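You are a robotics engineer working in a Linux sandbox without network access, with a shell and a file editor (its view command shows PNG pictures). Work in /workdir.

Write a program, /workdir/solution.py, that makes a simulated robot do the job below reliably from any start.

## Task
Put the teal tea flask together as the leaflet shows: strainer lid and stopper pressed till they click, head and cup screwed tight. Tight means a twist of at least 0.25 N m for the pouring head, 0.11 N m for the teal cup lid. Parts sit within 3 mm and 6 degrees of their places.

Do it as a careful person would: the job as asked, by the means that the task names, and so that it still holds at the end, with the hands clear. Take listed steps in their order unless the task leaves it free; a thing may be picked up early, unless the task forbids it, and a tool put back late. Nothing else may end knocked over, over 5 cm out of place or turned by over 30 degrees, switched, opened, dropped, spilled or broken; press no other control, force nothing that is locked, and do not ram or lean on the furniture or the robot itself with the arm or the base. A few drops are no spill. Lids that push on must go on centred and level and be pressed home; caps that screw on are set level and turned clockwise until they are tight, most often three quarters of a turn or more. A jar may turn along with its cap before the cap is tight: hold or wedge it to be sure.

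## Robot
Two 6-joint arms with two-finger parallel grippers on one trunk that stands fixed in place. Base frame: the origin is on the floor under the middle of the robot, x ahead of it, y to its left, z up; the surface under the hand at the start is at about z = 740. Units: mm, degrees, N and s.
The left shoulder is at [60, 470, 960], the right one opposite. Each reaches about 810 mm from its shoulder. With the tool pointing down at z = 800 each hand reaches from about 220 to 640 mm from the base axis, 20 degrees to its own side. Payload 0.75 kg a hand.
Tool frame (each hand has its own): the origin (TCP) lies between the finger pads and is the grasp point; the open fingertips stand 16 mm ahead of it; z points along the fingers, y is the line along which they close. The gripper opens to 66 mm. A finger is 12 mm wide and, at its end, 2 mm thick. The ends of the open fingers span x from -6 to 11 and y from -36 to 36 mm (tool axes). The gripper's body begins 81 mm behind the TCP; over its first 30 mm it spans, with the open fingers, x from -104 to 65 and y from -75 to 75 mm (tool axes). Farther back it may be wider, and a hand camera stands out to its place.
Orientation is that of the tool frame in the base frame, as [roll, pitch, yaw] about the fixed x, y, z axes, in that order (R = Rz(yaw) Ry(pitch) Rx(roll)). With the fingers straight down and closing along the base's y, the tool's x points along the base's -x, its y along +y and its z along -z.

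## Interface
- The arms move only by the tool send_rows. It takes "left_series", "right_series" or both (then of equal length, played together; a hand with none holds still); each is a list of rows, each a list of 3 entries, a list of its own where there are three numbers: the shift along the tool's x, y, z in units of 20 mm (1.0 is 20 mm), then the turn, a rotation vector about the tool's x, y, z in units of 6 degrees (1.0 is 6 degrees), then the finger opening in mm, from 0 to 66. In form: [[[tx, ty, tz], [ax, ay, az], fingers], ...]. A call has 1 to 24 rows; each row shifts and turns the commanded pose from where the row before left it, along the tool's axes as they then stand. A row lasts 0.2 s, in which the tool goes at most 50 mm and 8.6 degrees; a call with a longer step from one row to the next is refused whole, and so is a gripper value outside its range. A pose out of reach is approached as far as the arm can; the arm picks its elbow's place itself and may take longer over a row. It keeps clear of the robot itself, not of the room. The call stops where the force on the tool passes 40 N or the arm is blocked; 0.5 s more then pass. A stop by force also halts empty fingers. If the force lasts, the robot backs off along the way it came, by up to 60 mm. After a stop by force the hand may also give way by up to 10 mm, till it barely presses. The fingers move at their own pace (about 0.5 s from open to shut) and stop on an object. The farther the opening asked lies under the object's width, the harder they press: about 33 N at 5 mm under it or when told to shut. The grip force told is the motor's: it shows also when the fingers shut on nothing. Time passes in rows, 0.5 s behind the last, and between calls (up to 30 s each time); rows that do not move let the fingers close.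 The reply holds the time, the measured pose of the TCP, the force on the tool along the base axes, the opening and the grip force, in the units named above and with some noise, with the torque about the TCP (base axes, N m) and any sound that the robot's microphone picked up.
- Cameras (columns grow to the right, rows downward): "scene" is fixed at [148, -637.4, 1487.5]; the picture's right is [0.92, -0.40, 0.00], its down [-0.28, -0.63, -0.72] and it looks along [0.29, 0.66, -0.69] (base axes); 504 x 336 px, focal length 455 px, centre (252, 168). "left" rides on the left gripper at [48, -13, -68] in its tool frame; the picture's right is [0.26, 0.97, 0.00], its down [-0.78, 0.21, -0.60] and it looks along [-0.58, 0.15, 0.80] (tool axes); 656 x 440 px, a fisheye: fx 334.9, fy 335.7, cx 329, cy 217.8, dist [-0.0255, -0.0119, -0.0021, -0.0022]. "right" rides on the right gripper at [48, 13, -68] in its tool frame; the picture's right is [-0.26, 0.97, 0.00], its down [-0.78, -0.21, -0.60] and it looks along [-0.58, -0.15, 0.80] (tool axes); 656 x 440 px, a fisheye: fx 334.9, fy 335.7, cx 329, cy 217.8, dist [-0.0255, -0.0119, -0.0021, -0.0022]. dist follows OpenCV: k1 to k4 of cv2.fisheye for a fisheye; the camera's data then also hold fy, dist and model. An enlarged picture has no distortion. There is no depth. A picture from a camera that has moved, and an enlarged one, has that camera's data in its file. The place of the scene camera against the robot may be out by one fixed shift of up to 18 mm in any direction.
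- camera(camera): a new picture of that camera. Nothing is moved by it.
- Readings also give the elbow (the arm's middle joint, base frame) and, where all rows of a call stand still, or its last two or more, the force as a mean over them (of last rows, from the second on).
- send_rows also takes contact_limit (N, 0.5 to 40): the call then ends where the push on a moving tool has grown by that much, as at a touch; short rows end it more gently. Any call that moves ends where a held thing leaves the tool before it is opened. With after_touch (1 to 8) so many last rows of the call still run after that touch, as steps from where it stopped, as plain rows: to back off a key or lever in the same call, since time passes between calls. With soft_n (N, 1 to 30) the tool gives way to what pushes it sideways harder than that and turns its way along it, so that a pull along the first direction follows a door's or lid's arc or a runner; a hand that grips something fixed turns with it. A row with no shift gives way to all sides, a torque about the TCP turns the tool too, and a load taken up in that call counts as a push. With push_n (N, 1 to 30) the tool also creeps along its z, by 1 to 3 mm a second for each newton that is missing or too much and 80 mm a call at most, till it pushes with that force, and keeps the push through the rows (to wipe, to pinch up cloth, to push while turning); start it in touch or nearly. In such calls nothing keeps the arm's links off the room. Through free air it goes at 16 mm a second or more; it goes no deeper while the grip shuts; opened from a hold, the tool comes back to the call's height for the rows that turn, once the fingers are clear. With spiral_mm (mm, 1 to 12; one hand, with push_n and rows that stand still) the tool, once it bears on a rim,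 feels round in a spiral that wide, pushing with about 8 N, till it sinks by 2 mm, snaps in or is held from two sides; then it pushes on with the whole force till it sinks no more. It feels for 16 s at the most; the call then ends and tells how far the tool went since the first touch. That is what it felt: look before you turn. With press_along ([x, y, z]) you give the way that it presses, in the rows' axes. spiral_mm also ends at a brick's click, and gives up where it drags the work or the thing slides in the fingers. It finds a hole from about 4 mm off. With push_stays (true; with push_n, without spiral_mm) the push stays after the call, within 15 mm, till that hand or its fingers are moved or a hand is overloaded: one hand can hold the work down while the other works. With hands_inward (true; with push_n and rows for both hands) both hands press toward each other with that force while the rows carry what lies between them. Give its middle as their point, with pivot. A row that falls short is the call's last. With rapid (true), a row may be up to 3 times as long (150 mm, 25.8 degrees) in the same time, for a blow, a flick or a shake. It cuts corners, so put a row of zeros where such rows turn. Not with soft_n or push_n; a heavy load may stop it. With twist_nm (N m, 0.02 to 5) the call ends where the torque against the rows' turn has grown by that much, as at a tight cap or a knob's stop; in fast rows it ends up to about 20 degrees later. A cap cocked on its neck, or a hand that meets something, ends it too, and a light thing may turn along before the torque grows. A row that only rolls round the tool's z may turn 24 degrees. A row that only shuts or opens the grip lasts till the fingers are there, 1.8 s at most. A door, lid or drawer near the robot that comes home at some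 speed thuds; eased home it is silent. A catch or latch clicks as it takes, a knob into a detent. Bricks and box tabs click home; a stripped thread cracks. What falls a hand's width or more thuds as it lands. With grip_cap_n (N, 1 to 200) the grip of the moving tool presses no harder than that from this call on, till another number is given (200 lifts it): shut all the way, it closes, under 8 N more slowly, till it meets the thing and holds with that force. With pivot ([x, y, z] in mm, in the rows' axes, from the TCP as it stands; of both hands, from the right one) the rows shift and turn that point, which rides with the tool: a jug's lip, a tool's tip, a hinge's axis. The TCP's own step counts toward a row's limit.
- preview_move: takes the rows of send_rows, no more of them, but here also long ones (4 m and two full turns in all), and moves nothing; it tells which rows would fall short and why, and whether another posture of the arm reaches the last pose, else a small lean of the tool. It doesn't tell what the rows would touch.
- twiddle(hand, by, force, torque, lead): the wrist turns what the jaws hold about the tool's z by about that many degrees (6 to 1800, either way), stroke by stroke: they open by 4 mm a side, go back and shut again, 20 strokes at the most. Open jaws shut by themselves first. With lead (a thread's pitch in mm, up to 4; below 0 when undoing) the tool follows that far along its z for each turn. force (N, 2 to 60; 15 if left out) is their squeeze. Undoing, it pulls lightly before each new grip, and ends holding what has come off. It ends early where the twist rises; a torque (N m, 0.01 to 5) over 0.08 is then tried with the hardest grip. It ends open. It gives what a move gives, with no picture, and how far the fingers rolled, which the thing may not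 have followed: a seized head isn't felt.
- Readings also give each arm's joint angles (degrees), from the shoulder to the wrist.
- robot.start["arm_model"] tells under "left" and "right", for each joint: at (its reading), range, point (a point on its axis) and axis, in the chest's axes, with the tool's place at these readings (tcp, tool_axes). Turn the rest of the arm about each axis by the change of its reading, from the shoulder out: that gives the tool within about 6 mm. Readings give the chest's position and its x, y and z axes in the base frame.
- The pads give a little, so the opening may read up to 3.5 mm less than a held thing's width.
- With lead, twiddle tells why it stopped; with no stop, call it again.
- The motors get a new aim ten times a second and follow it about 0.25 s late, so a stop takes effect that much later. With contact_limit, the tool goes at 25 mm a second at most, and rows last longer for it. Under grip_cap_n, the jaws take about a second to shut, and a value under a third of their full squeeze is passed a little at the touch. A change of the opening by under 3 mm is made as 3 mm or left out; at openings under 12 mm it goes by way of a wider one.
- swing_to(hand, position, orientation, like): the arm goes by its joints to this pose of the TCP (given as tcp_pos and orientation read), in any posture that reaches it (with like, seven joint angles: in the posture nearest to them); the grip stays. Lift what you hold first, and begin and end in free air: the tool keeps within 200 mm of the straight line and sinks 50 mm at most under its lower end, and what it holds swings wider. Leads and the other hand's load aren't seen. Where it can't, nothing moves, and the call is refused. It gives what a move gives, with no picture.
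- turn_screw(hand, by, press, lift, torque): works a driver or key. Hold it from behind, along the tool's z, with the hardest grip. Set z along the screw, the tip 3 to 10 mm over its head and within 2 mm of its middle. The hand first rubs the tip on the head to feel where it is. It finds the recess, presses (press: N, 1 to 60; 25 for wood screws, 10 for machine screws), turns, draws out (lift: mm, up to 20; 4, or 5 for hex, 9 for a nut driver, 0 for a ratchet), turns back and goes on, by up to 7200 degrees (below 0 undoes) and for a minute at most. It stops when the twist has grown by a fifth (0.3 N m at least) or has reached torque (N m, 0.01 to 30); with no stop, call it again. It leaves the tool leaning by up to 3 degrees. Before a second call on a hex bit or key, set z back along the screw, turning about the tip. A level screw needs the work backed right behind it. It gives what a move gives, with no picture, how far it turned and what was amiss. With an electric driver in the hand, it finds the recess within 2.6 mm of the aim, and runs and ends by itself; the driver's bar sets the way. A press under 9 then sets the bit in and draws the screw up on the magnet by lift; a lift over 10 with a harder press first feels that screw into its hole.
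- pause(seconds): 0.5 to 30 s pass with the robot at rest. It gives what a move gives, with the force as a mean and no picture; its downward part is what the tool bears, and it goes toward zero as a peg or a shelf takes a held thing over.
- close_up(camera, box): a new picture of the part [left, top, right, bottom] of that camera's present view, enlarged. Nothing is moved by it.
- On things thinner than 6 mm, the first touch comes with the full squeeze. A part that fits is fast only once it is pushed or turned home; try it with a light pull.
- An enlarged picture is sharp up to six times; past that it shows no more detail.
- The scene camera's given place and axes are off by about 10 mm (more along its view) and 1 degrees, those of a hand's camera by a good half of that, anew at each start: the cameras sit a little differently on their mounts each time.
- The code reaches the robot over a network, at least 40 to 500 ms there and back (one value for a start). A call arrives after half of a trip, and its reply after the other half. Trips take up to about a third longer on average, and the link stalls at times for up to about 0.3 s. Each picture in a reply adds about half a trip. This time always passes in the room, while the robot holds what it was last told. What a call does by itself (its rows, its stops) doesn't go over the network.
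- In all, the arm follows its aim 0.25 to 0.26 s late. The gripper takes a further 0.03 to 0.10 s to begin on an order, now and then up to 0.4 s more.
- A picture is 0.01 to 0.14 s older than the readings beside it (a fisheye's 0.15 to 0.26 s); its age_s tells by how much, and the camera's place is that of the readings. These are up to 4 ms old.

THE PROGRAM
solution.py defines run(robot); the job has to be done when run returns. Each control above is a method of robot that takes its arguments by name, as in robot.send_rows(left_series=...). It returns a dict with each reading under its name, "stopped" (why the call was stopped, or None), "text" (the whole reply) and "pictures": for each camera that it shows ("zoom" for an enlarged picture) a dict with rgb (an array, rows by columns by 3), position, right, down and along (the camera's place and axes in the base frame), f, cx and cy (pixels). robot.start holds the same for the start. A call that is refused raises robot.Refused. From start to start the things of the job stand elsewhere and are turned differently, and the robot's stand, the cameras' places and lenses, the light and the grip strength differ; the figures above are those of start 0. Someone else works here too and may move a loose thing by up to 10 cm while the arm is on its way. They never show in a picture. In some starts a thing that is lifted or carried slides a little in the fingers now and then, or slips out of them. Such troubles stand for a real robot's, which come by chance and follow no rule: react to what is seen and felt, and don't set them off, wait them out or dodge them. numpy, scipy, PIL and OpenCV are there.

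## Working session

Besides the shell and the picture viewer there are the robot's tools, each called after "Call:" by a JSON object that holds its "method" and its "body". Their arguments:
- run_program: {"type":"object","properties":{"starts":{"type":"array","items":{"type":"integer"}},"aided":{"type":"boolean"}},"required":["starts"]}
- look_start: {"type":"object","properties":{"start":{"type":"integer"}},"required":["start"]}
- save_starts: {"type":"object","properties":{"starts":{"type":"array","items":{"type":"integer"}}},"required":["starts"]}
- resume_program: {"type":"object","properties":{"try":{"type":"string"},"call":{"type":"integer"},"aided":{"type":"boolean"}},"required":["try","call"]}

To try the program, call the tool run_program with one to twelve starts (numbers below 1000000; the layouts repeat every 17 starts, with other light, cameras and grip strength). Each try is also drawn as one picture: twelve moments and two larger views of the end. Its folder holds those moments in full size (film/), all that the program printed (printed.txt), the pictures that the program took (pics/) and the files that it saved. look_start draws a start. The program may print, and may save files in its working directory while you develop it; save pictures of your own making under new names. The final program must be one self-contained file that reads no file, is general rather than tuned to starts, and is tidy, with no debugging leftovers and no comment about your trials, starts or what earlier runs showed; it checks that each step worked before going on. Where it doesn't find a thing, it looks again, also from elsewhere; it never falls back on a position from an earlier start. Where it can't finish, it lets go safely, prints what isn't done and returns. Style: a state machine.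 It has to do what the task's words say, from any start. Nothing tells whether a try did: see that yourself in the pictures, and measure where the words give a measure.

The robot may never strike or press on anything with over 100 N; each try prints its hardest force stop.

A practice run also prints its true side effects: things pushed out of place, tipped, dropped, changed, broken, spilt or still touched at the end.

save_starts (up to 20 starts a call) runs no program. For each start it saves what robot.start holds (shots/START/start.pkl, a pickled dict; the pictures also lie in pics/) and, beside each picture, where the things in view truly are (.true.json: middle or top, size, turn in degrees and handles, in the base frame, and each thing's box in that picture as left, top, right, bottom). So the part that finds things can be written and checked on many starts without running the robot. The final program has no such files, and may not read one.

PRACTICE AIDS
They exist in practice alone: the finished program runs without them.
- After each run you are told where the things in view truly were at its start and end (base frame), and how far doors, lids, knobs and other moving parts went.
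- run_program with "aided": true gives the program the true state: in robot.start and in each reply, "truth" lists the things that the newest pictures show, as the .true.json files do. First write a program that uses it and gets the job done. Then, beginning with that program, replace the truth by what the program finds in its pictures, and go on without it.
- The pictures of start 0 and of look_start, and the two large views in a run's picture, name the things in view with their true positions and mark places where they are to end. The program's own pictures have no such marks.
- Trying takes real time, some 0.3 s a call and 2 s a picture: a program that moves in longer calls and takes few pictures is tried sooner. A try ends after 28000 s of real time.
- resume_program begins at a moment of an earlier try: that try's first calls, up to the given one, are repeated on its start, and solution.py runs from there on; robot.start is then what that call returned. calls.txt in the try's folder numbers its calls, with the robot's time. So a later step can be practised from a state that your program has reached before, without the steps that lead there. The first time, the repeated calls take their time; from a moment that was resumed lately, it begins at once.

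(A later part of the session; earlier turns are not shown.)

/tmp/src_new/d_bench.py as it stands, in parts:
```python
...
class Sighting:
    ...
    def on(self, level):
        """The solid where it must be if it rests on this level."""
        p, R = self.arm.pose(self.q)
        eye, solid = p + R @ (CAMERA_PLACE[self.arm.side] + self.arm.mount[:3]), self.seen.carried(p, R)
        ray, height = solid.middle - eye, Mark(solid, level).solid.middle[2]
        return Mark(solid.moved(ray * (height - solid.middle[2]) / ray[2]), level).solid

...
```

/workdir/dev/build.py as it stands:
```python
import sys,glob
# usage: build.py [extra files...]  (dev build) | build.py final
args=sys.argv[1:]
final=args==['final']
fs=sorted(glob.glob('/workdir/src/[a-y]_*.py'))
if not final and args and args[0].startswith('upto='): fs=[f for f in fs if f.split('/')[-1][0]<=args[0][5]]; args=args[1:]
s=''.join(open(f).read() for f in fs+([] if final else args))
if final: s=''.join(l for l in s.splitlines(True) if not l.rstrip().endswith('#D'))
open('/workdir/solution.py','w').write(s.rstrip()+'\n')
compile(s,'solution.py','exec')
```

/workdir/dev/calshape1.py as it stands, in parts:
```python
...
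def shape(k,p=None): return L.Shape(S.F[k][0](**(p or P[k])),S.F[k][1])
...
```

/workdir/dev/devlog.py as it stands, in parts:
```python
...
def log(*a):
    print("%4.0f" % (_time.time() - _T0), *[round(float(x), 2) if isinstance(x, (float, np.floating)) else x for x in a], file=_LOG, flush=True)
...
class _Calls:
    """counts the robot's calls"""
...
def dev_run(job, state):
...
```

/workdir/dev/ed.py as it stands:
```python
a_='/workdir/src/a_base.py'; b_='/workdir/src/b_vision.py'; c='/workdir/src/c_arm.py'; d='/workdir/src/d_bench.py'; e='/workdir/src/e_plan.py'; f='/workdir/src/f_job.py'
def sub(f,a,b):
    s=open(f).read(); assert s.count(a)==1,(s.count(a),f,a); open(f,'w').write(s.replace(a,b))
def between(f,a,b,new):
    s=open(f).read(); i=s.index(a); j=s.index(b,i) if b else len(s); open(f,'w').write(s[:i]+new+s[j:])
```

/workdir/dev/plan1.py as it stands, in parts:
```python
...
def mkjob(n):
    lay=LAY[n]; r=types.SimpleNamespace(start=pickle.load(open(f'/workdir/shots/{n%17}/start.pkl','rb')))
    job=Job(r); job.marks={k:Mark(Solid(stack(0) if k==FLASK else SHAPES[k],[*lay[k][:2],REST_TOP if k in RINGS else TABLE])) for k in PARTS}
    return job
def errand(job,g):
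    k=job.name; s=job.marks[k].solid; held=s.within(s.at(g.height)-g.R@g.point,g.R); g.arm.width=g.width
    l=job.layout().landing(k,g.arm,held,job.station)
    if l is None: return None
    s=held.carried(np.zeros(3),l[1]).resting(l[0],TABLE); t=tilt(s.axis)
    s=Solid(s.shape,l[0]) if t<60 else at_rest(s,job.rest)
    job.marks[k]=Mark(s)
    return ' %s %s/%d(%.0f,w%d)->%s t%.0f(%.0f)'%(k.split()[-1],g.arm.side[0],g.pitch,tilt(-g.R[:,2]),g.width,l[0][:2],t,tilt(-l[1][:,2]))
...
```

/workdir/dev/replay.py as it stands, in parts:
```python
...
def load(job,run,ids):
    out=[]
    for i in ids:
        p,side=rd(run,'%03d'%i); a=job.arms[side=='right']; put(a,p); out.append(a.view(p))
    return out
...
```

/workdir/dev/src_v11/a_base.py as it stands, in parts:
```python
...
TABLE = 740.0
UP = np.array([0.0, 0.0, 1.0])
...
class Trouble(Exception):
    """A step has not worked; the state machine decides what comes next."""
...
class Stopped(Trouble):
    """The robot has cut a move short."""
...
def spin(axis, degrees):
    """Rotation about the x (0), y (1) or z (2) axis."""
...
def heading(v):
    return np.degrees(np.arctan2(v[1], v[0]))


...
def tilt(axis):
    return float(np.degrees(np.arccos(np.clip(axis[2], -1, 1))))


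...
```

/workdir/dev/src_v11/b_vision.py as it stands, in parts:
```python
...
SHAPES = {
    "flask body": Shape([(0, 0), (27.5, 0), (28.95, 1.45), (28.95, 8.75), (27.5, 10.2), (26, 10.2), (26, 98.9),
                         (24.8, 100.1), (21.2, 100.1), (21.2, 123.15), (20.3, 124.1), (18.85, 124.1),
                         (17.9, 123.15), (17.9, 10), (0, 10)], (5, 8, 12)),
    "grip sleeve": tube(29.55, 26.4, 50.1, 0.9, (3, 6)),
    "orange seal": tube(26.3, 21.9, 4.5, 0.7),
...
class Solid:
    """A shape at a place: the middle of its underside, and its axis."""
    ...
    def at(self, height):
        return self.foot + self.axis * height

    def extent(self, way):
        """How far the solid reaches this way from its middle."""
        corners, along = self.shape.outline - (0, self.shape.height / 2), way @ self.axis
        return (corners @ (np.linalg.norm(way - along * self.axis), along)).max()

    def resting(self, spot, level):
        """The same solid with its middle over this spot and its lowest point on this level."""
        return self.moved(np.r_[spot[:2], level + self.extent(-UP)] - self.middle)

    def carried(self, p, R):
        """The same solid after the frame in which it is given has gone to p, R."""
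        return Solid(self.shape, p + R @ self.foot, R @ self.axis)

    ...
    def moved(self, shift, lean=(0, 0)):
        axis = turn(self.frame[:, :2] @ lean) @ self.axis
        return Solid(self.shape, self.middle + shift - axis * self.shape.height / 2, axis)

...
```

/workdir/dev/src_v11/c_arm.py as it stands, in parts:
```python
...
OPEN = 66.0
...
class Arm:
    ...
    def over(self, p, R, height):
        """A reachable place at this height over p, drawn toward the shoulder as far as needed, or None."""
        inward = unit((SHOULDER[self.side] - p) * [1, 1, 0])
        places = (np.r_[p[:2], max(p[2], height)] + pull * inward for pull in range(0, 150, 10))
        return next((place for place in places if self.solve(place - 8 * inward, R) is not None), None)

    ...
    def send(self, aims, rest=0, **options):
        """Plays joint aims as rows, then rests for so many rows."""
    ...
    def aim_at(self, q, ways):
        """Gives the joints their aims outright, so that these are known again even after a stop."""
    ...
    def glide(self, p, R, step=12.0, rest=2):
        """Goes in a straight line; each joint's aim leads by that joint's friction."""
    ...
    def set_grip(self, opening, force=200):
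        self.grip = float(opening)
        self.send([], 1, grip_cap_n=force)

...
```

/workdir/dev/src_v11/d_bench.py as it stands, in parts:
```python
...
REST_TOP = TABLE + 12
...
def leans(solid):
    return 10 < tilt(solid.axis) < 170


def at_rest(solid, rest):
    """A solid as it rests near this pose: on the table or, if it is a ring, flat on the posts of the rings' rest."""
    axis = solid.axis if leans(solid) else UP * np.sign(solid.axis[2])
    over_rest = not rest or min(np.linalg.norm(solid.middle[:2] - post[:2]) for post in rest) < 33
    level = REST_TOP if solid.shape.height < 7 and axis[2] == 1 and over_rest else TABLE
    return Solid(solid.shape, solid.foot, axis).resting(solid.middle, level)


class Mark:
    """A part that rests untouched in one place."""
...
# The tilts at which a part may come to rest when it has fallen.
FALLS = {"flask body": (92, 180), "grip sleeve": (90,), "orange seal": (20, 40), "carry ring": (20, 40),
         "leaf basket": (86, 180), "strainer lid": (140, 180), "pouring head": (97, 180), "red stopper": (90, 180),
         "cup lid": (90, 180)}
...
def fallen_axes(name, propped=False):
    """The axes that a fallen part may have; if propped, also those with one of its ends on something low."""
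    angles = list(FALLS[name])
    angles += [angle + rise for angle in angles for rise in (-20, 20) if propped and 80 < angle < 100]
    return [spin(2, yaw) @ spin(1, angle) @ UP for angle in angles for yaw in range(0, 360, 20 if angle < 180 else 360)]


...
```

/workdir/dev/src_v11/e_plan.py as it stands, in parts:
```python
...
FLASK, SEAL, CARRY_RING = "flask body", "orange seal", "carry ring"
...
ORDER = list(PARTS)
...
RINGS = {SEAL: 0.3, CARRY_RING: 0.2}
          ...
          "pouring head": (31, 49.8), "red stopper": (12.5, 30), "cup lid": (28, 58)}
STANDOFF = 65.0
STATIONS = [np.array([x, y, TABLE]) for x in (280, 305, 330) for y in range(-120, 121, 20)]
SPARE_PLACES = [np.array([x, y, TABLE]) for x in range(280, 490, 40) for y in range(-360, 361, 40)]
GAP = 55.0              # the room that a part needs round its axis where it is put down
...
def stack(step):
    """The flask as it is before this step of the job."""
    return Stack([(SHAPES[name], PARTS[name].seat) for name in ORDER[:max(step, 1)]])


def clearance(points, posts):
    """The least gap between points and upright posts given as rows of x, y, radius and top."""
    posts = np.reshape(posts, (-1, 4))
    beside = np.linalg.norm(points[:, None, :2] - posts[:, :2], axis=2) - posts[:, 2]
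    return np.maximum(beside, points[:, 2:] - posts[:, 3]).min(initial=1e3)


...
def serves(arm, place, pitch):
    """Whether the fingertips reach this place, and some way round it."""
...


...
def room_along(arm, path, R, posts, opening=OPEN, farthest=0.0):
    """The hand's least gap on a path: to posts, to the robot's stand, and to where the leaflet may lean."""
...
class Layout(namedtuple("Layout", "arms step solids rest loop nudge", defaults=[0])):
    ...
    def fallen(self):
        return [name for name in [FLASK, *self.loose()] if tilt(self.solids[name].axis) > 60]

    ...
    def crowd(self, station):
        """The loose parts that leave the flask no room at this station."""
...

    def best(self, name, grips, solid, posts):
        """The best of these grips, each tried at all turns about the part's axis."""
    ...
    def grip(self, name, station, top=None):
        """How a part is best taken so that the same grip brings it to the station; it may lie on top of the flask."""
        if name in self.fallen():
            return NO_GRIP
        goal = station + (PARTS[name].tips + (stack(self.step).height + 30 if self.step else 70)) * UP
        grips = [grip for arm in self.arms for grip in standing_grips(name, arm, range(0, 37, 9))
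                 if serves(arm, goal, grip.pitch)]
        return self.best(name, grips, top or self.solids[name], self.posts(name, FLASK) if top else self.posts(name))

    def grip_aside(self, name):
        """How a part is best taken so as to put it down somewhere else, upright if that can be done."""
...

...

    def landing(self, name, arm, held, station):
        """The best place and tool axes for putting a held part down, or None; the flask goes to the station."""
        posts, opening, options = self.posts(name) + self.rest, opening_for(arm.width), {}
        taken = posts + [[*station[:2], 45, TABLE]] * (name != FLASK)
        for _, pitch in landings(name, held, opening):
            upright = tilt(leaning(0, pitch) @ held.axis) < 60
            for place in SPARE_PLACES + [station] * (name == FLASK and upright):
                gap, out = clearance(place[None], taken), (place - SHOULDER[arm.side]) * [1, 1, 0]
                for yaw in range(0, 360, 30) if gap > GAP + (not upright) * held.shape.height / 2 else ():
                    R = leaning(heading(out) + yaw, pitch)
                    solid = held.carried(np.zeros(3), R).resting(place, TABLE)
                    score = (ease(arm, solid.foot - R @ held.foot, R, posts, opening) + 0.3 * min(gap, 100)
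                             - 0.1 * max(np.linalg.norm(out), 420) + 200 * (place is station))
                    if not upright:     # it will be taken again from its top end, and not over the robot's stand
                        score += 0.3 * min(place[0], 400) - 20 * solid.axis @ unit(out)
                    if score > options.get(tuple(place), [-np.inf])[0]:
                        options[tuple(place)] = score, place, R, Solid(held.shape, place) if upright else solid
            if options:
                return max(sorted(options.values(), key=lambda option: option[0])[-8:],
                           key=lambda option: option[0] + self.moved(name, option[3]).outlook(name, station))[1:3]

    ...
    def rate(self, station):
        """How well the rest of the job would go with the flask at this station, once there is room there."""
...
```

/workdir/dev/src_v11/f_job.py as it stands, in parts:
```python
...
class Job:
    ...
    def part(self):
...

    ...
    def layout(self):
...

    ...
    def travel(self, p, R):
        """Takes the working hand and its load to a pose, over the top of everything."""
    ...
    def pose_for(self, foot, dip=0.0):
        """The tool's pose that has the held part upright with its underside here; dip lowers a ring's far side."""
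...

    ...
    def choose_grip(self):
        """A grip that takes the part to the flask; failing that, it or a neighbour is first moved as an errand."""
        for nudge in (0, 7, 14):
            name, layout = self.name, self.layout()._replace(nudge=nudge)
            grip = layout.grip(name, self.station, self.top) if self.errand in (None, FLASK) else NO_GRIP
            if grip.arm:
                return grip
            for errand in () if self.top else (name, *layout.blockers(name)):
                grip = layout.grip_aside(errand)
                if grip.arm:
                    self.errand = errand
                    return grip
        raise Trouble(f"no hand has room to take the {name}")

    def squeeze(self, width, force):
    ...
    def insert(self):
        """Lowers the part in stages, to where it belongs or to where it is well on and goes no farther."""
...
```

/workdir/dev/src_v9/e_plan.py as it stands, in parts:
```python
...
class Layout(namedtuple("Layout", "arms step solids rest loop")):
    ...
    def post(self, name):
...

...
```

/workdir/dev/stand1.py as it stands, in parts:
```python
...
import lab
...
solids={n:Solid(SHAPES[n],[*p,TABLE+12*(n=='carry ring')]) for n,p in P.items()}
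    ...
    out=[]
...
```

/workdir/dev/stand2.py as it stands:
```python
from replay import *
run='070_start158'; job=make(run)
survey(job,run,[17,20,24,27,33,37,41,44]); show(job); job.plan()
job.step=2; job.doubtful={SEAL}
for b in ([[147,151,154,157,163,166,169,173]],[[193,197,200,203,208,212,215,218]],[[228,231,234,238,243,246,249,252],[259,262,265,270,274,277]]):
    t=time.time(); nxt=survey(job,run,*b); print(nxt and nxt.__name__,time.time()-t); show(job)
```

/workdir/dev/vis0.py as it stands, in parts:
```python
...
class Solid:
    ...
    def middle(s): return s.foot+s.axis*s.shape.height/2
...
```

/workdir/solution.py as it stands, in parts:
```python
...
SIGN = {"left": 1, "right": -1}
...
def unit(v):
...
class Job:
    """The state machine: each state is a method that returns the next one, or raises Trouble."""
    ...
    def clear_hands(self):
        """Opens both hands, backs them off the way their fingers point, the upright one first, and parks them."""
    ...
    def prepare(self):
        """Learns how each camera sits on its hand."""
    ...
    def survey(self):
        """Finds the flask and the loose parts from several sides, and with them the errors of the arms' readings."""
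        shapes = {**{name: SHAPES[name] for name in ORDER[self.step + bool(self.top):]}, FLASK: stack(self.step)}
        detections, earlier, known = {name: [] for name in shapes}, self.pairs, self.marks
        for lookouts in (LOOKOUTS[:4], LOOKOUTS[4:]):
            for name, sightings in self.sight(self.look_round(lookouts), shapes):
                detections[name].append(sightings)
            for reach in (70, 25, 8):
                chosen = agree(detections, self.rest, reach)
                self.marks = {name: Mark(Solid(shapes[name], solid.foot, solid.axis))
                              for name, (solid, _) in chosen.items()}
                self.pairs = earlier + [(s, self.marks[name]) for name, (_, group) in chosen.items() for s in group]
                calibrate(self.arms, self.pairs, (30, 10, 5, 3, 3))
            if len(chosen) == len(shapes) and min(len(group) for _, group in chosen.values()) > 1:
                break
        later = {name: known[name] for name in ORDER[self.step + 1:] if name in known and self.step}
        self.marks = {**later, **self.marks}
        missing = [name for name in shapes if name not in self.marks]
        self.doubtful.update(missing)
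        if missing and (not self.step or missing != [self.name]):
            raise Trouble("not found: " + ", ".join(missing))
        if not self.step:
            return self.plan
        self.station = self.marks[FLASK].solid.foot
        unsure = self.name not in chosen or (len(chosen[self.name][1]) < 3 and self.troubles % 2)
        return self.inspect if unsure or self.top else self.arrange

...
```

```bash
cd /workdir && python3 - <<'E'
import sys; sys.path.insert(0,'dev')
from ed import *
sub(d,'''    axis = solid.axis if leans(solid) else UP * np.sign(solid.axis[2])
    over_rest = not rest or min(np.linalg.norm(solid.middle[:2] - post[:2]) for post in rest) < 33
    level = REST_TOP if solid.shape.height < 7 and axis[2] == 1 and over_rest else TABLE
''','''    ring = solid.shape.height < 7
    axis = solid.axis if leans(solid) else UP * np.sign(solid.axis[2])
    axis = -axis if ring and axis[2] < 0 else axis      # a ring is the same either way up
    over_rest = not rest or min(np.linalg.norm(solid.middle[:2] - post[:2]) for post in rest) < 33
    level = REST_TOP if ring and axis[2] == 1 and over_rest else TABLE
''')
sub(d,'''FALLS = {"flask body": (92, 180), "grip sleeve": (90,), "orange seal": (20, 40), "carry ring": (20, 40),
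''','''FALLS = {"flask body": (92, 180), "grip sleeve": (90,), "orange seal": (20, 40, 60, 78), "carry ring": (20, 40, 60),
''')
sub(e,'''if tilt(self.solids[name].axis) > 60]''','''if name not in RINGS and tilt(self.solids[name].axis) > 60]''')
E
cd dev && python3 stand2.py | grep -v "basket\|lid\|head\|stopper\|sleeve"; python3 stand1.py | tail -15
```

```text
1.0 [-0.99 -1.73  4.66  0.    0.   -0.  ]
0.988 [-5.93  1.68 -1.   -0.   -0.01  0.01]
   orange seal [346.73 120.05 754.25] [0. 0. 1.] 0 4
   carry ring [333.83 204.11 755.  ] [0. 0. 1.] 0 4
   flask body [ 537.58 -292.8   802.05] [0. 0. 1.] 0 2
arrange 25.807316064834595
   carry ring [334.45 203.46 755.  ] [0. 0. 1.] 0 5
   flask body [279.9   22.83 802.05] [0. 0. 1.] 0 3
   orange seal [198.13 134.3  763.63] [ 0.86 -0.1   0.49] 60 4
arrange 17.202080726623535
   carry ring [334.73 203.18 755.  ] [0. 0. 1.] 0 2
   orange seal [190.51 132.22 751.27] [-0.12  0.34  0.93] 21 2
   flask body [280.38  22.58 802.05] [0. 0. 1.] 0 2
arrange 27.739729642868042
   carry ring [334.65 202.96 755.  ] [0. 0. 1.] 0 4
   orange seal [198.36 134.14 763.71] [ 0.87 -0.12  0.49] 61 4
   flask body [280.06  22.18 802.05] [0. 0. 1.] 0 4
56 133 [188.68 133.   762.67] [(-55, 'left', 0), (-55, 'left', 0), (-36, 'left', 0), (-36, 'left', 0)]
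56 250 [188.68 250.   762.67] [(-55, 'left', 0), (-55, 'left', 0), (-44, 'left', 0), (-42, 'left', -9)]
56 380 [188.68 380.   762.67] [(-55, 'left', 9), (-55, 'left', 9), (-34, 'left', 0), (-34, 'left', 0)]
56 -100 [ 188.68 -100.    762.67] [(-55, 'right', 0), (-55, 'right', 0), (-36, 'right', 0), (-36, 'right', 0)]
56 20 [188.68  20.   762.67] [(-150, None, None), (-150, None, None), (-150, None, None), (-150, None, None)]
65 133 [185.36 133.   764.49] [(-150, None, None), (-88, 'left', -18), (-150, None, None), (-48, 'left', -9)]
65 250 [185.36 250.   764.49] [(-89, 'left', 27), (-89, 'left', 27), (-57, 'left', 27), (-54, 'left', -18)]
65 380 [185.36 380.   764.49] [(-88, 'left', 27), (-88, 'left', 27), (-56, 'left', 18), (-46, 'left', -9)]
65 -100 [ 185.36 -100.    764.49] [(-150, None, None), (-88, 'right', -18), (-67, 'right', 36), (-48, 'right', -9)]
65 20 [185.36  20.   764.49] [(-150, None, None), (-150, None, None), (-150, None, None), (-150, None, None)]
75 133 [181.3  133.   765.81] [(-150, None, None), (-150, None, None), (-150, None, None), (-59, 'left', -18)]
75 250 [181.3  250.   765.81] [(-150, None, None), (-150, None, None), (-69, 'left', 36), (-65, 'left', -27)]
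75 380 [181.3  380.   765.81] [(-150, None, None), (-150, None, None), (-69, 'left', 36), (-58, 'left', -18)]
75 -100 [ 181.3  -100.    765.81] [(-150, None, None), (-150, None, None), (-71, 'right', 36), (-59, 'right', -18)]
75 20 [181.3   20.   765.81] [(-150, None, None), (-150, None, None), (-150, None, None), (-150, None, None)]
```

```bash
cd /workdir && cat src/y_run.py && python3 - <<'E'
import sys; sys.path.insert(0,'dev')
from ed import *
sub(f,'''min(len(group) for _, group in chosen.values()) > 1:''','''all(len(group) > 1 + leans(solid) for solid, group in chosen.values()):''')
E
cat > dev/expW.py <<'E'


COLD = dict(step=2, seal=(339, 118), ring=(323, 217), until=3)
def run(robot):
    """resumes a final run without a saved state"""
    import types
    robot = _Calls(robot)
    start = dict(robot.pause(seconds=2)); start["pictures"] = {s: robot.camera(camera=s)["pictures"][s] for s in SIGN}
    robot.start = start
    job = Job(robot); job.clear_hands(); job.prepare()
    seal = np.r_[COLD["seal"], 0.]; job.loop = unit(np.r_[COLD["ring"], 0.] - seal)
    job.rest = [[*(seal + job.loop * a)[:2], 21, REST_TOP + 6] for a in range(-15, 135, 20)]
    job.step, job.troubles = COLD["step"], 1; job.doubtful.add(job.name)
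    adv = Job.advance
    def advance(self):
        nxt = adv(self)
        if self.step <= COLD["until"]: return nxt
        print("step made good"); self.clear_hands()
    Job.advance = advance
    dev_run(job, job.survey)
E
python3 dev/build.py dev/devlog.py dev/expW.py
```

```text
def run(robot):
    robot = _Calls(robot)  #D
    if RESUME: return dev_run(*restore(robot, which_state(robot)))  #D
    job = Job(robot)
    state = job.prepare
    return dev_run(job, state)  #D
    while state:
        try:
            state = state()
        except Exception as trouble:    # whatever has gone wrong, the hands must still let go safely
            state = job.after(trouble)
```

Call:
{"method": "resume_program", "body": {"try": "070_start158", "call": 110}}

```text
start 158: the program crashed; ended at 212 s after 5 calls; force stops 0; side effects: tf seal is still touched; picture: runs/071_start158/film.png
truly, at the start (base frame, mm): teal flask body middle [528.0, -294.0, 802.0], turned 85.0 degrees; grip sleeve middle [431.0, -78.0, 765.0], turned 158.0 degrees; orange seal middle [339.0, 118.0, 754.0], turned -81.0 degrees; carry ring middle [323.0, 217.0, 755.0], turned 99.0 degrees; leaf basket middle [566.0, -179.0, 770.0], turned -111.0 degrees; strainer lid middle [591.0, 164.0, 750.0], turned -112.0 degrees; pouring head middle [443.0, 76.0, 764.0], turned 31.0 degrees; red stopper middle [446.0, -270.0, 749.0], turned -58.0 degrees; teal cup lid middle [313.0, -236.0, 765.0], turned 22.0 degrees; ring rest middle [330.0, 173.0, 746.0], turned -81.0 degrees
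truly, at the end (base frame, mm): teal flask body middle [272.0, 22.0, 802.0], turned 151.0 degrees; grip sleeve middle [272.0, 21.0, 775.0], turned -176.0 degrees; orange seal middle [189.0, 133.0, 763.0], turned 76.0 degrees; carry ring middle [323.0, 217.0, 755.0], turned 99.0 degrees; leaf basket middle [566.0, -179.0, 770.0], turned -111.0 degrees; strainer lid middle [591.0, 164.0, 750.0], turned -112.0 degrees; pouring head middle [443.0, 76.0, 764.0], turned 31.0 degrees; red stopper middle [446.0, -270.0, 749.0], turned -58.0 degrees; teal cup lid middle [313.0, -236.0, 765.0], turned 22.0 degrees; ring rest middle [330.0, 173.0, 746.0], turned -81.0 degrees
Traceback (most recent call last):
  File "solution.py", line 1979, in run
    job = Job(robot); job.clear_hands(); job.prepare()
                      ~~~~~~~~~~~~~~~^^
  File "solution.py", line 1458, in clear_hands
    arm.glide(self.over(arm, p - (75 if tilt(-R[:, 2]) > 60 else 35) * R[:, 2], R, 0), R)
    ~~~~~~~~~^^^^^^^^^^^^^^^^^^^^^^^^^^^^^^^^^^^^^^^^^^^^^^^^^^^^^^^^^^^^^^^^^^^^^^^^^^^^
  File "solution.py", line 633, in glide
    raise Trouble(f"the {self.side} hand has fallen short of its place")
<run_path>.Trouble: the left hand has fallen short of its place
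```

```bash
cd /workdir && python3 - <<'E'
import sys; sys.path.insert(0,'dev')
from ed import *
sub('dev/expW.py','''job = Job(robot); job.clear_hands(); job.prepare()''','''job = Job(robot)
    for arm in job.arms: arm.aim_at(arm.q, np.zeros(6))
    job.clear_hands(); job.prepare()''')
E
python3 dev/build.py dev/devlog.py dev/expW.py
```

```text
(no output)
```

Call:
{"method": "resume_program", "body": {"try": "070_start158", "call": 110}}

```text
start 158: the program ran to its end; ended at 428 s after 128 calls; force stops 0; side effects: none; picture: runs/072_start158/film.png
truly, at the start (base frame, mm): teal flask body middle [528.0, -294.0, 802.0], turned 85.0 degrees; grip sleeve middle [431.0, -78.0, 765.0], turned 158.0 degrees; orange seal middle [339.0, 118.0, 754.0], turned -81.0 degrees; carry ring middle [323.0, 217.0, 755.0], turned 99.0 degrees; leaf basket middle [566.0, -179.0, 770.0], turned -111.0 degrees; strainer lid middle [591.0, 164.0, 750.0], turned -112.0 degrees; pouring head middle [443.0, 76.0, 764.0], turned 31.0 degrees; red stopper middle [446.0, -270.0, 749.0], turned -58.0 degrees; teal cup lid middle [313.0, -236.0, 765.0], turned 22.0 degrees; ring rest middle [330.0, 173.0, 746.0], turned -81.0 degrees
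truly, at the end (base frame, mm): teal flask body middle [272.0, 22.0, 802.0], turned 151.0 degrees; grip sleeve middle [271.0, 21.0, 775.0], turned -176.0 degrees; orange seal middle [271.0, 22.0, 842.0], turned -117.0 degrees; carry ring middle [270.0, 36.0, 847.0], turned 95.0 degrees; leaf basket middle [566.0, -179.0, 770.0], turned -111.0 degrees; strainer lid middle [591.0, 164.0, 750.0], turned -112.0 degrees; pouring head middle [443.0, 76.0, 764.0], turned 31.0 degrees; red stopper middle [446.0, -270.0, 749.0], turned -58.0 degrees; teal cup lid middle [313.0, -236.0, 765.0], turned 22.0 degrees; ring rest middle [330.0, 173.0, 746.0], turned -81.0 degrees
step made good
```

```bash
cd /workdir; cat dev/plan2.py | head -40; nproc; python3 -c "
import pickle;L=pickle.load(open('dev/layouts.pkl','rb'));print(type(L),len(L));print(L[0])"
```

```text
from plan1 import *
ST={0:(280,20),1:(280,-40),2:(280,80),3:(280,20),4:(322,65),5:(280,20),6:(280,60),8:(330,-20),10:(280,80),12:(330,0),15:(280,120),16:(280,20)}
def one(i):
    rnd=np.random.default_rng(i); n=list(ST)[i%12]; job=mkjob(n); t0=time.time()
    seal, ring = (job.marks[name].solid.foot for name in RINGS); job.loop = unit((ring - seal) * [1, 1, 0])
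    job.rest = [[*(seal + job.loop * along)[:2], 21, REST_TOP + 6] for along in range(-15, 135, 20)]
    job.station=st=np.array([*ST[n],TABLE]); k=rnd.choice([k for k in ORDER if k not in RINGS]); k=str(k); job.step=ORDER.index(k)
    s0=job.marks[k].solid
    if job.step: job.marks[FLASK]=Mark(Solid(stack(job.step),st))
    while True:
        axes=fallen_axes(k); ax=axes[rnd.integers(len(axes))] if rnd.random()<.75 else (axes[-1] if k!='strainer lid' else UP)
        s=Solid(s0.shape,[0,0,0],ax).resting(s0.foot+rnd.normal(0,70,3),TABLE); X=np.array([1.,0,0])
        s=s.moved([max(181-s.middle[0]+s.extent(-X),0)+min(max(630,s0.foot[0]+30)-s.middle[0]-s.extent(X),0),0,0])
        pts=np.array([s.at(h) for h in np.linspace(0,s.shape.height,5)])*[1,1,0]+[0,0,TABLE]
        if clearance(pts,job.layout().posts(k))>s.shape.radius*.9 and abs(s.middle[1])<480: break
    job.marks[k]=Mark(s); out='%d L%d %s at %s t%.0f y%.0f:'%(i,n,k,s.middle[:2].round(),tilt(s.axis),heading(s.axis))
    for it in range(5):
        job.errand=k; lo=job.layout()
        if lo.grip(k,st).arm: return 'ok'+str(it)+' '+out+' %.0fs'%(time.time()-t0)
        g=lo.grip_aside(k)
        if not g.arm: return 'NOGRIP '+out
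        r=errand(job,g)
        if not r: return 'NOLAND '+out+' %s %s'%(g.pitch,g.R[:,2])
        out+=r[r.index(' ',1):]
        if k==FLASK and not job.layout().fallen(): return 'ok%d '%(it+1)+out
    return 'LOOP '+out
if __name__=='__main__':
    with Pool(2) as p:
        for o in p.imap(one,range(int(sys.argv[1]),int(sys.argv[2]))): print(o,flush=True)
2
<class 'dict'> 17
{'flask body': array([337.,  57., 740.]), 'grip sleeve': array([463., 205., 740.]), 'orange seal': array([350., 140., 752.]), 'carry ring': array([347.5060427 , 225.50883301, 752.        ]), 'leaf basket': array([549., -13., 740.]), 'strainer lid': array([515., 114., 740.]), 'pouring head': array([ 443., -157.,  740.]), 'red stopper': array([ 493., -246.,  740.]), 'cup lid': array([417., -57., 740.]), 'ring rest': array([348., 195., 740.]), 'leaflet': array([ 751., -153.,  740.])}
```

```bash
cd /workdir && cat dev/plan1.py; cat > dev/plan3.py <<'E'
from plan1 import *
ST={0:(280,20),1:(280,-40),2:(280,80),3:(280,20),4:(305,80),5:(280,20),6:(280,60),8:(330,-20),10:(280,80),12:(330,0),15:(280,120),16:(280,20)}
def one(i):
    rnd=np.random.default_rng(i); n=list(ST)[i%12]; job=mkjob(n); t0=time.time()
    seal, ring = (job.marks[name].solid.foot for name in RINGS); job.loop = unit((ring - seal) * [1, 1, 0])
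    job.rest = [[*(seal + job.loop * along)[:2], 21, REST_TOP + 6] for along in range(-15, 135, 20)]
    job.station=st=np.array([*ST[n],TABLE]); k=str(rnd.choice(ORDER)); job.step=ORDER.index(k)
    if job.step:
        for c in job.layout()._replace(step=0).crowd(st):   # cleared before the job
            free=[p for p in SPARE_PLACES if clearance(p[None],job.layout().posts(c)+job.rest+[[*st[:2],45,TABLE]])>GAP]
            job.marks[c]=Mark(Solid(SHAPES[c],free[rnd.integers(len(free))]))
        job.marks[FLASK]=Mark(Solid(stack(job.step),st))
    s0=job.marks[k].solid; X=np.array([1.,0,0])
    while True:
        axes=fallen_axes(k); ax=axes[rnd.integers(len(axes))] if rnd.random()<(.3 if k in RINGS else .7) else (axes[-1] if k not in ('strainer lid',*RINGS) and rnd.random()<.5 else UP)
        rolls=k==SEAL or (60<tilt(ax)<120)
        s=Solid(s0.shape,[0,0,0],ax).resting(s0.foot+(st-s0.foot)*rnd.uniform(0,1)*(rnd.random()<.4)+rnd.normal(0,80 if rolls else 25,3),TABLE)
        s=s.moved([max(173-s.middle[0]+s.extent(-X),0)+min(max(630,s0.foot[0]+30)-s.middle[0]-s.extent(X),0),0,0])
        pts=np.array([s.at(h) for h in np.linspace(0,s.shape.height,5)])*[1,1,0]+[0,0,TABLE]
        posts=[p for p in job.layout().posts(k) if p[2]!=57]+job.rest
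        if clearance(pts,posts)>s.shape.radius*.9 and abs(s.middle[1])<480: break
    job.marks[k]=Mark(s); out='%d L%d %s at %s t%.0f y%.0f flask gap %.0f:'%(i,n,k,s.middle[:2].round(),tilt(s.axis),heading(s.axis),np.linalg.norm((s.middle-st)[:2]))
    for it in range(6):
        job.errand=k if k in job.layout().fallen() or k==FLASK else None
        try: g=job.choose_grip()
        except Trouble: return 'NOGRIP '+out
        if job.errand is None or (k==FLASK and not job.layout().fallen()): return 'ok'+str(it)+' '+out+' %.0fs'%(time.time()-t0)
        r=errand(job,g)
        if not r: return 'NOLAND '+out+' %s %s %s'%(job.errand,g.pitch,g.R[:,2])
        out+=r
    return 'LOOP '+out
def safe(i):
    try: return one(i)
    except Exception as e:
        import traceback; return 'CRASH %d '%i+traceback.format_exc()[-400:]
if __name__=='__main__':
    with Pool(2) as p:
        for o in p.imap(safe,range(int(sys.argv[1]),int(sys.argv[2]))): print(o,flush=True)
E
cd dev; timeout 570 python3 plan3.py 0 240 > /tmp/fuzz.txt; cut -d' ' -f1 /tmp/fuzz.txt | sort | uniq -c; grep -v '^ok' /tmp/fuzz.txt | cut -c1-260
```

```text
import sys; sys.path.insert(0,'/workdir/dev')
from lab import *
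from multiprocessing import Pool
LAY=pickle.load(open('/workdir/dev/layouts.pkl','rb'))
def mkjob(n):
    lay=LAY[n]; r=types.SimpleNamespace(start=pickle.load(open(f'/workdir/shots/{n%17}/start.pkl','rb')))
    job=Job(r); job.marks={k:Mark(Solid(stack(0) if k==FLASK else SHAPES[k],[*lay[k][:2],REST_TOP if k in RINGS else TABLE])) for k in PARTS}
    return job
def errand(job,g):
    k=job.name; s=job.marks[k].solid; held=s.within(s.at(g.height)-g.R@g.point,g.R); g.arm.width=g.width
    l=job.layout().landing(k,g.arm,held,job.station)
    if l is None: return None
    s=held.carried(np.zeros(3),l[1]).resting(l[0],TABLE); t=tilt(s.axis)
    s=Solid(s.shape,l[0]) if t<60 else at_rest(s,job.rest)
    job.marks[k]=Mark(s)
    return ' %s %s/%d(%.0f,w%d)->%s t%.0f(%.0f)'%(k.split()[-1],g.arm.side[0],g.pitch,tilt(-g.R[:,2]),g.width,l[0][:2],t,tilt(-l[1][:,2]))
def one(n):
    job=mkjob(n); t=time.time(); job.plan(); st=job.station
    out='%2d %s %s rate %.0f |'%(n,LAY[n]['flask body'][:2],st[:2],job.layout().rate(st))
    while job.arrange()==job.take:
        k=job.name; g=job.layout().grip(k,st) if k==FLASK else job.layout().grip_aside(k)
        out+=errand(job,g)
    out+=' |'
    for i,k in list(enumerate(ORDER))[1:]:
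        job.step=i; lo=job.layout(); s=job.marks[k].solid; g=lo.grip(k,st)
        if g.arm is None: out+=' FAIL'; continue
        p=s.at(g.height)-g.R@g.point
        out+=' %s%.0f/%d'%(g.arm.side[0],clearance(hand(opening_for(g.width))@g.R.T+p,lo.posts(k)),g.pitch)
        if k in CAPS:
            h=lo.hold()
            out+=' [%s]'%('NONE' if h.arm is None else '%s%.0f'%(h.arm.side[0],wrap(heading(st-SHOULDER[h.arm.side])-heading(h.R[:,2]))*SIGN[h.arm.side]))
    return out+' %.0fs'%(time.time()-t)
if __name__=='__main__':
    with Pool(2) as p:
        for o in p.imap(one,list(LAY)[:17]): print(o,flush=True)
     17 NOGRIP
     78 ok0
     87 ok1
     58 ok2
NOGRIP 4 L4 pouring head at [206.  77.] t97 y-20 flask gap 99:
NOGRIP 6 L6 leaf basket at [208.   4.] t86 y-160 flask gap 91:
NOGRIP 21 L12 orange seal at [553. 304.] t78 y40 flask gap 377:
NOGRIP 33 L12 red stopper at [225.  87.] t90 y160 flask gap 137:
NOGRIP 140 L10 strainer lid at [246. 130.] t140 y-120 flask gap 61:
NOGRIP 145 L1 leaf basket at [223.  16.] t86 y100 flask gap 80:
NOGRIP 162 L6 leaf basket at [308.  -3.] t86 y160 flask gap 69:
NOGRIP 164 L10 strainer lid at [311. 136.] t140 y20 flask gap 64:
NOGRIP 180 L0 orange seal at [203. -34.] t0 y0 flask gap 94:
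NOGRIP 182 L2 red stopper at [270. -21.] t90 y60 flask gap 102:
NOGRIP 185 L5 orange seal at [229.  57.] t0 y0 flask gap 63:
NOGRIP 187 L8 strainer lid at [387.   0.] t140 y80 flask gap 60:
NOGRIP 200 L10 flask body at [205.  10.] t92 y-100 flask gap 103:
NOGRIP 219 L3 grip sleeve at [211. 112.] t90 y-120 flask gap 115:
NOGRIP 220 L4 red stopper at [614. -57.] t90 y-40 flask gap 338:
NOGRIP 222 L6 carry ring at [589. 425.] t40 y40 flask gap 478:
NOGRIP 237 L12 red stopper at [621.  10.] t90 y180 flask gap 291:
```

```bash
cd /workdir && python3 - <<'E'
import sys; sys.path.insert(0,'dev')
from ed import *
sub(e,'''STANDOFF = 65.0
''','''# Where the flask is gripped in the course of the job: by its neck over the rings, or by the head once that is on.
HANDLES = [(113, 42.4)] * 7 + [(141, 49.8)] * 2
STANDOFF = 65.0
''')
sub(e,'''                 if serves(arm, goal, grip.pitch)]
        return self.best(name, grips, top''','''                 if serves(arm, goal, grip.pitch)]
        if name == FLASK and self.step:
            grips = [grip._replace(height=HANDLES[self.step][0], width=HANDLES[self.step][1]) for grip in grips]
        return self.best(name, grips, top''')
sub(e,'''    def landing(self, name, arm, held, station):''','''    def other_stations(self, name):
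        """The free stations at which the flask would leave a hand room to take this part, the best first."""
        options = []
        for station in STATIONS:
            layout = self.moved(FLASK, Solid(stack(self.step), station))
            if not self.crowd(station) and clearance(station[None], self.rest) > GAP:
                grip = layout.grip_aside(name)
                options += [(grip.score + layout.rate(station), station)] if grip.arm else []
        return [station for _, station in sorted(options, key=lambda option: -option[0])]

    def landing(self, name, arm, held, station):''')
sub(f,'''        """A grip that takes the part to the flask; failing that, it or a neighbour is first moved as an errand."""''',
'''        """A grip that takes the part to the flask; failing that, it, a neighbour or the flask is moved as an errand."""''')
sub(f,'''                    return grip
        raise Trouble(f"no hand has room to take the {name}")''','''                    return grip
        layout = self.layout()
        for station in layout.other_stations(name)[:3] if self.step and not self.top else ():
            grip = layout.grip(FLASK, station)
            if grip.arm:
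                self.errand, self.station = FLASK, station
                return grip
        raise Trouble(f"no hand has room to take the {name}")''')
sub('dev/plan3.py','''        if job.errand is None or (k==FLASK and not job.layout().fallen())''','''        if job.errand is None or (k==FLASK and not job.layout().fallen())''')
sub('dev/plan3.py','''p.imap(safe,range(int(sys.argv[1]),int(sys.argv[2])))''','''p.imap(safe,range(int(sys.argv[1]),int(sys.argv[2])) if len(sys.argv)==3 else map(int,sys.argv[1].split(',')))''')
E
cd dev; timeout 570 python3 plan3.py 4,6,21,33,140,145,162,164,180,182,185,187,200,219,220,222,237 | cut -c1-300
```

```text
ok2 4 L4 pouring head at [206.  77.] t97 y-20 flask gap 99: body r/18(18,w42)->[ 330. -120.] t0(18) head l/55(43,w49)->[400. 120.] t1(54) 25s
NOGRIP 6 L6 leaf basket at [208.   4.] t86 y-160 flask gap 91:
NOGRIP 21 L12 orange seal at [553. 304.] t78 y40 flask gap 377:
ok3 33 L12 red stopper at [225.  87.] t90 y160 flask gap 137: body r/0(0,w49)->[ 330. -120.] t0(0) stopper l/-125(36,w30)->[400. 240.] t89(36) stopper l/-45(44,w30)->[280. 200.] t3(42) 26s
ok3 140 L10 strainer lid at [246. 130.] t140 y-120 flask gap 61: body r/9(9,w42)->[ 305. -120.] t0(9) lid l/145(19,w41)->[360. 240.] t139(6) lid l/-95(44,w41)->[280. 240.] t53(42) 32s
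ok3 145 L1 leaf basket at [223.  16.] t86 y100 flask gap 80: body r/0(0,w42)->[ 305. -120.] t0(0) basket r/0(30,w59)->[ 480. -280.] t90(0) basket r/65(35,w41)->[ 480. -200.] t5(60) 33s
ok3 162 L6 leaf basket at [308.  -3.] t86 y160 flask gap 69: body r/9(9,w42)->[ 330. -120.] t0(9) basket l/-85(20,w41)->[400. 320.] t91(6) basket l/-45(51,w41)->[320. 360.] t0(45) 25s
ok2 164 L10 strainer lid at [311. 136.] t140 y20 flask gap 64: body r/9(9,w42)->[ 305. -120.] t0(9) lid l/-95(48,w41)->[280. 240.] t53(42) 24s
ok1 180 L0 orange seal at [203. -34.] t0 y0 flask gap 94: body l/0(0,w42)->[280.  60.] t0(0) 34s
ok2 182 L2 red stopper at [270. -21.] t90 y60 flask gap 102: body r/18(18,w49)->[ 330. -120.] t0(18) stopper l/-45(45,w30)->[280. 120.] t3(42) 17s
ok1 185 L5 orange seal at [229.  57.] t0 y0 flask gap 63: body r/0(0,w42)->[305. -80.] t0(0) 34s
ok2 187 L8 strainer lid at [387.   0.] t140 y80 flask gap 60: body r/0(0,w42)->[305. -60.] t0(0) lid l/-95(48,w41)->[320. 360.] t53(42) 35s
NOGRIP 200 L10 flask body at [205.  10.] t92 y-100 flask gap 103:
ok3 219 L3 grip sleeve at [211. 112.] t90 y-120 flask gap 115: body r/0(0,w42)->[280. -80.] t0(0) sleeve l/0(40,w50)->[360. 280.] t90(0) sleeve l/-45(53,w59)->[320. 320.] t0(45) 49s
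NOGRIP 220 L4 red stopper at [614. -57.] t90 y-40 flask gap 338:
NOGRIP 222 L6 carry ring at [589. 425.] t40 y40 flask gap 478:
NOGRIP 237 L12 red stopper at [621.  10.] t90 y180 flask gap 291:
```

```bash
cd /workdir && cat > dev/expX.py <<'E'


def HACK(job, state):
    """one forced move of the flask and two deliberate drops beside it, to practise the recovery"""
    rng = np.random.default_rng(int(abs(job.robot.start["left_tcp_pos"][0] * 10 + job.robot.start["right_tcp_pos"][1] * 1000)))
    steps = rng.choice(range(1, 9), 2, replace=False); todo = set(steps); move = {int(rng.choice([2, 4, 5, 6, 6, 7, 7, 8, 8]))}
    log("drops at", steps, "move at", move)
    align, choose = Job.align, Job.choose_grip
    def choose_grip(self):
        if self.step in move and not self.top and not self.errand:
            move.clear(); layout = self.layout()
            for station in layout.other_stations(self.name):
                grip = layout.grip(FLASK, station)
                if grip.arm and np.linalg.norm(station - self.station) > 50:
                    log("FORCED MOVE", self.station, station); self.errand, self.station = FLASK, station
                    return grip
        return choose(self)
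    def state_(self):
        if self.step in todo and self.held:
            todo.discard(self.step); arm = self.arm
            for _ in range(30):
                spot = self.station + rng.uniform(65, 95) * spin(2, rng.uniform(0, 360))[:, 0]
                p, R = self.pose_for(spot + (stack(self.step).height - self.part.tips - 10).clip(45) * UP)
                if spot[0] > 225 and room_along(arm, [p], R, self.layout().posts(self.name)) > 5 and clearance(spot[None], self.layout().posts(self.name, FLASK)) > 35: break
            else: return align(self)
            self.travel(p, R); log("DROP", self.name, self.held.carried(p, R).foot, "station", self.station)
            arm.grip = min(arm.width + 5, OPEN)
            with suppress(Trouble): arm.glide(self.over(arm, p + 30 * UP + 8 * R[:, 0], R, 0), R, step=8, rest=4)
            arm.set_grip(OPEN); arm.send([], 3); self.held = None
            raise Stopped("dropped on purpose")
        return align(self)
    state_.__name__ = "align"; Job.align, Job.choose_grip = state_, choose_grip
E
python3 dev/build.py dev/devlog.py dev/expX.py
```

```text
(no output)
```

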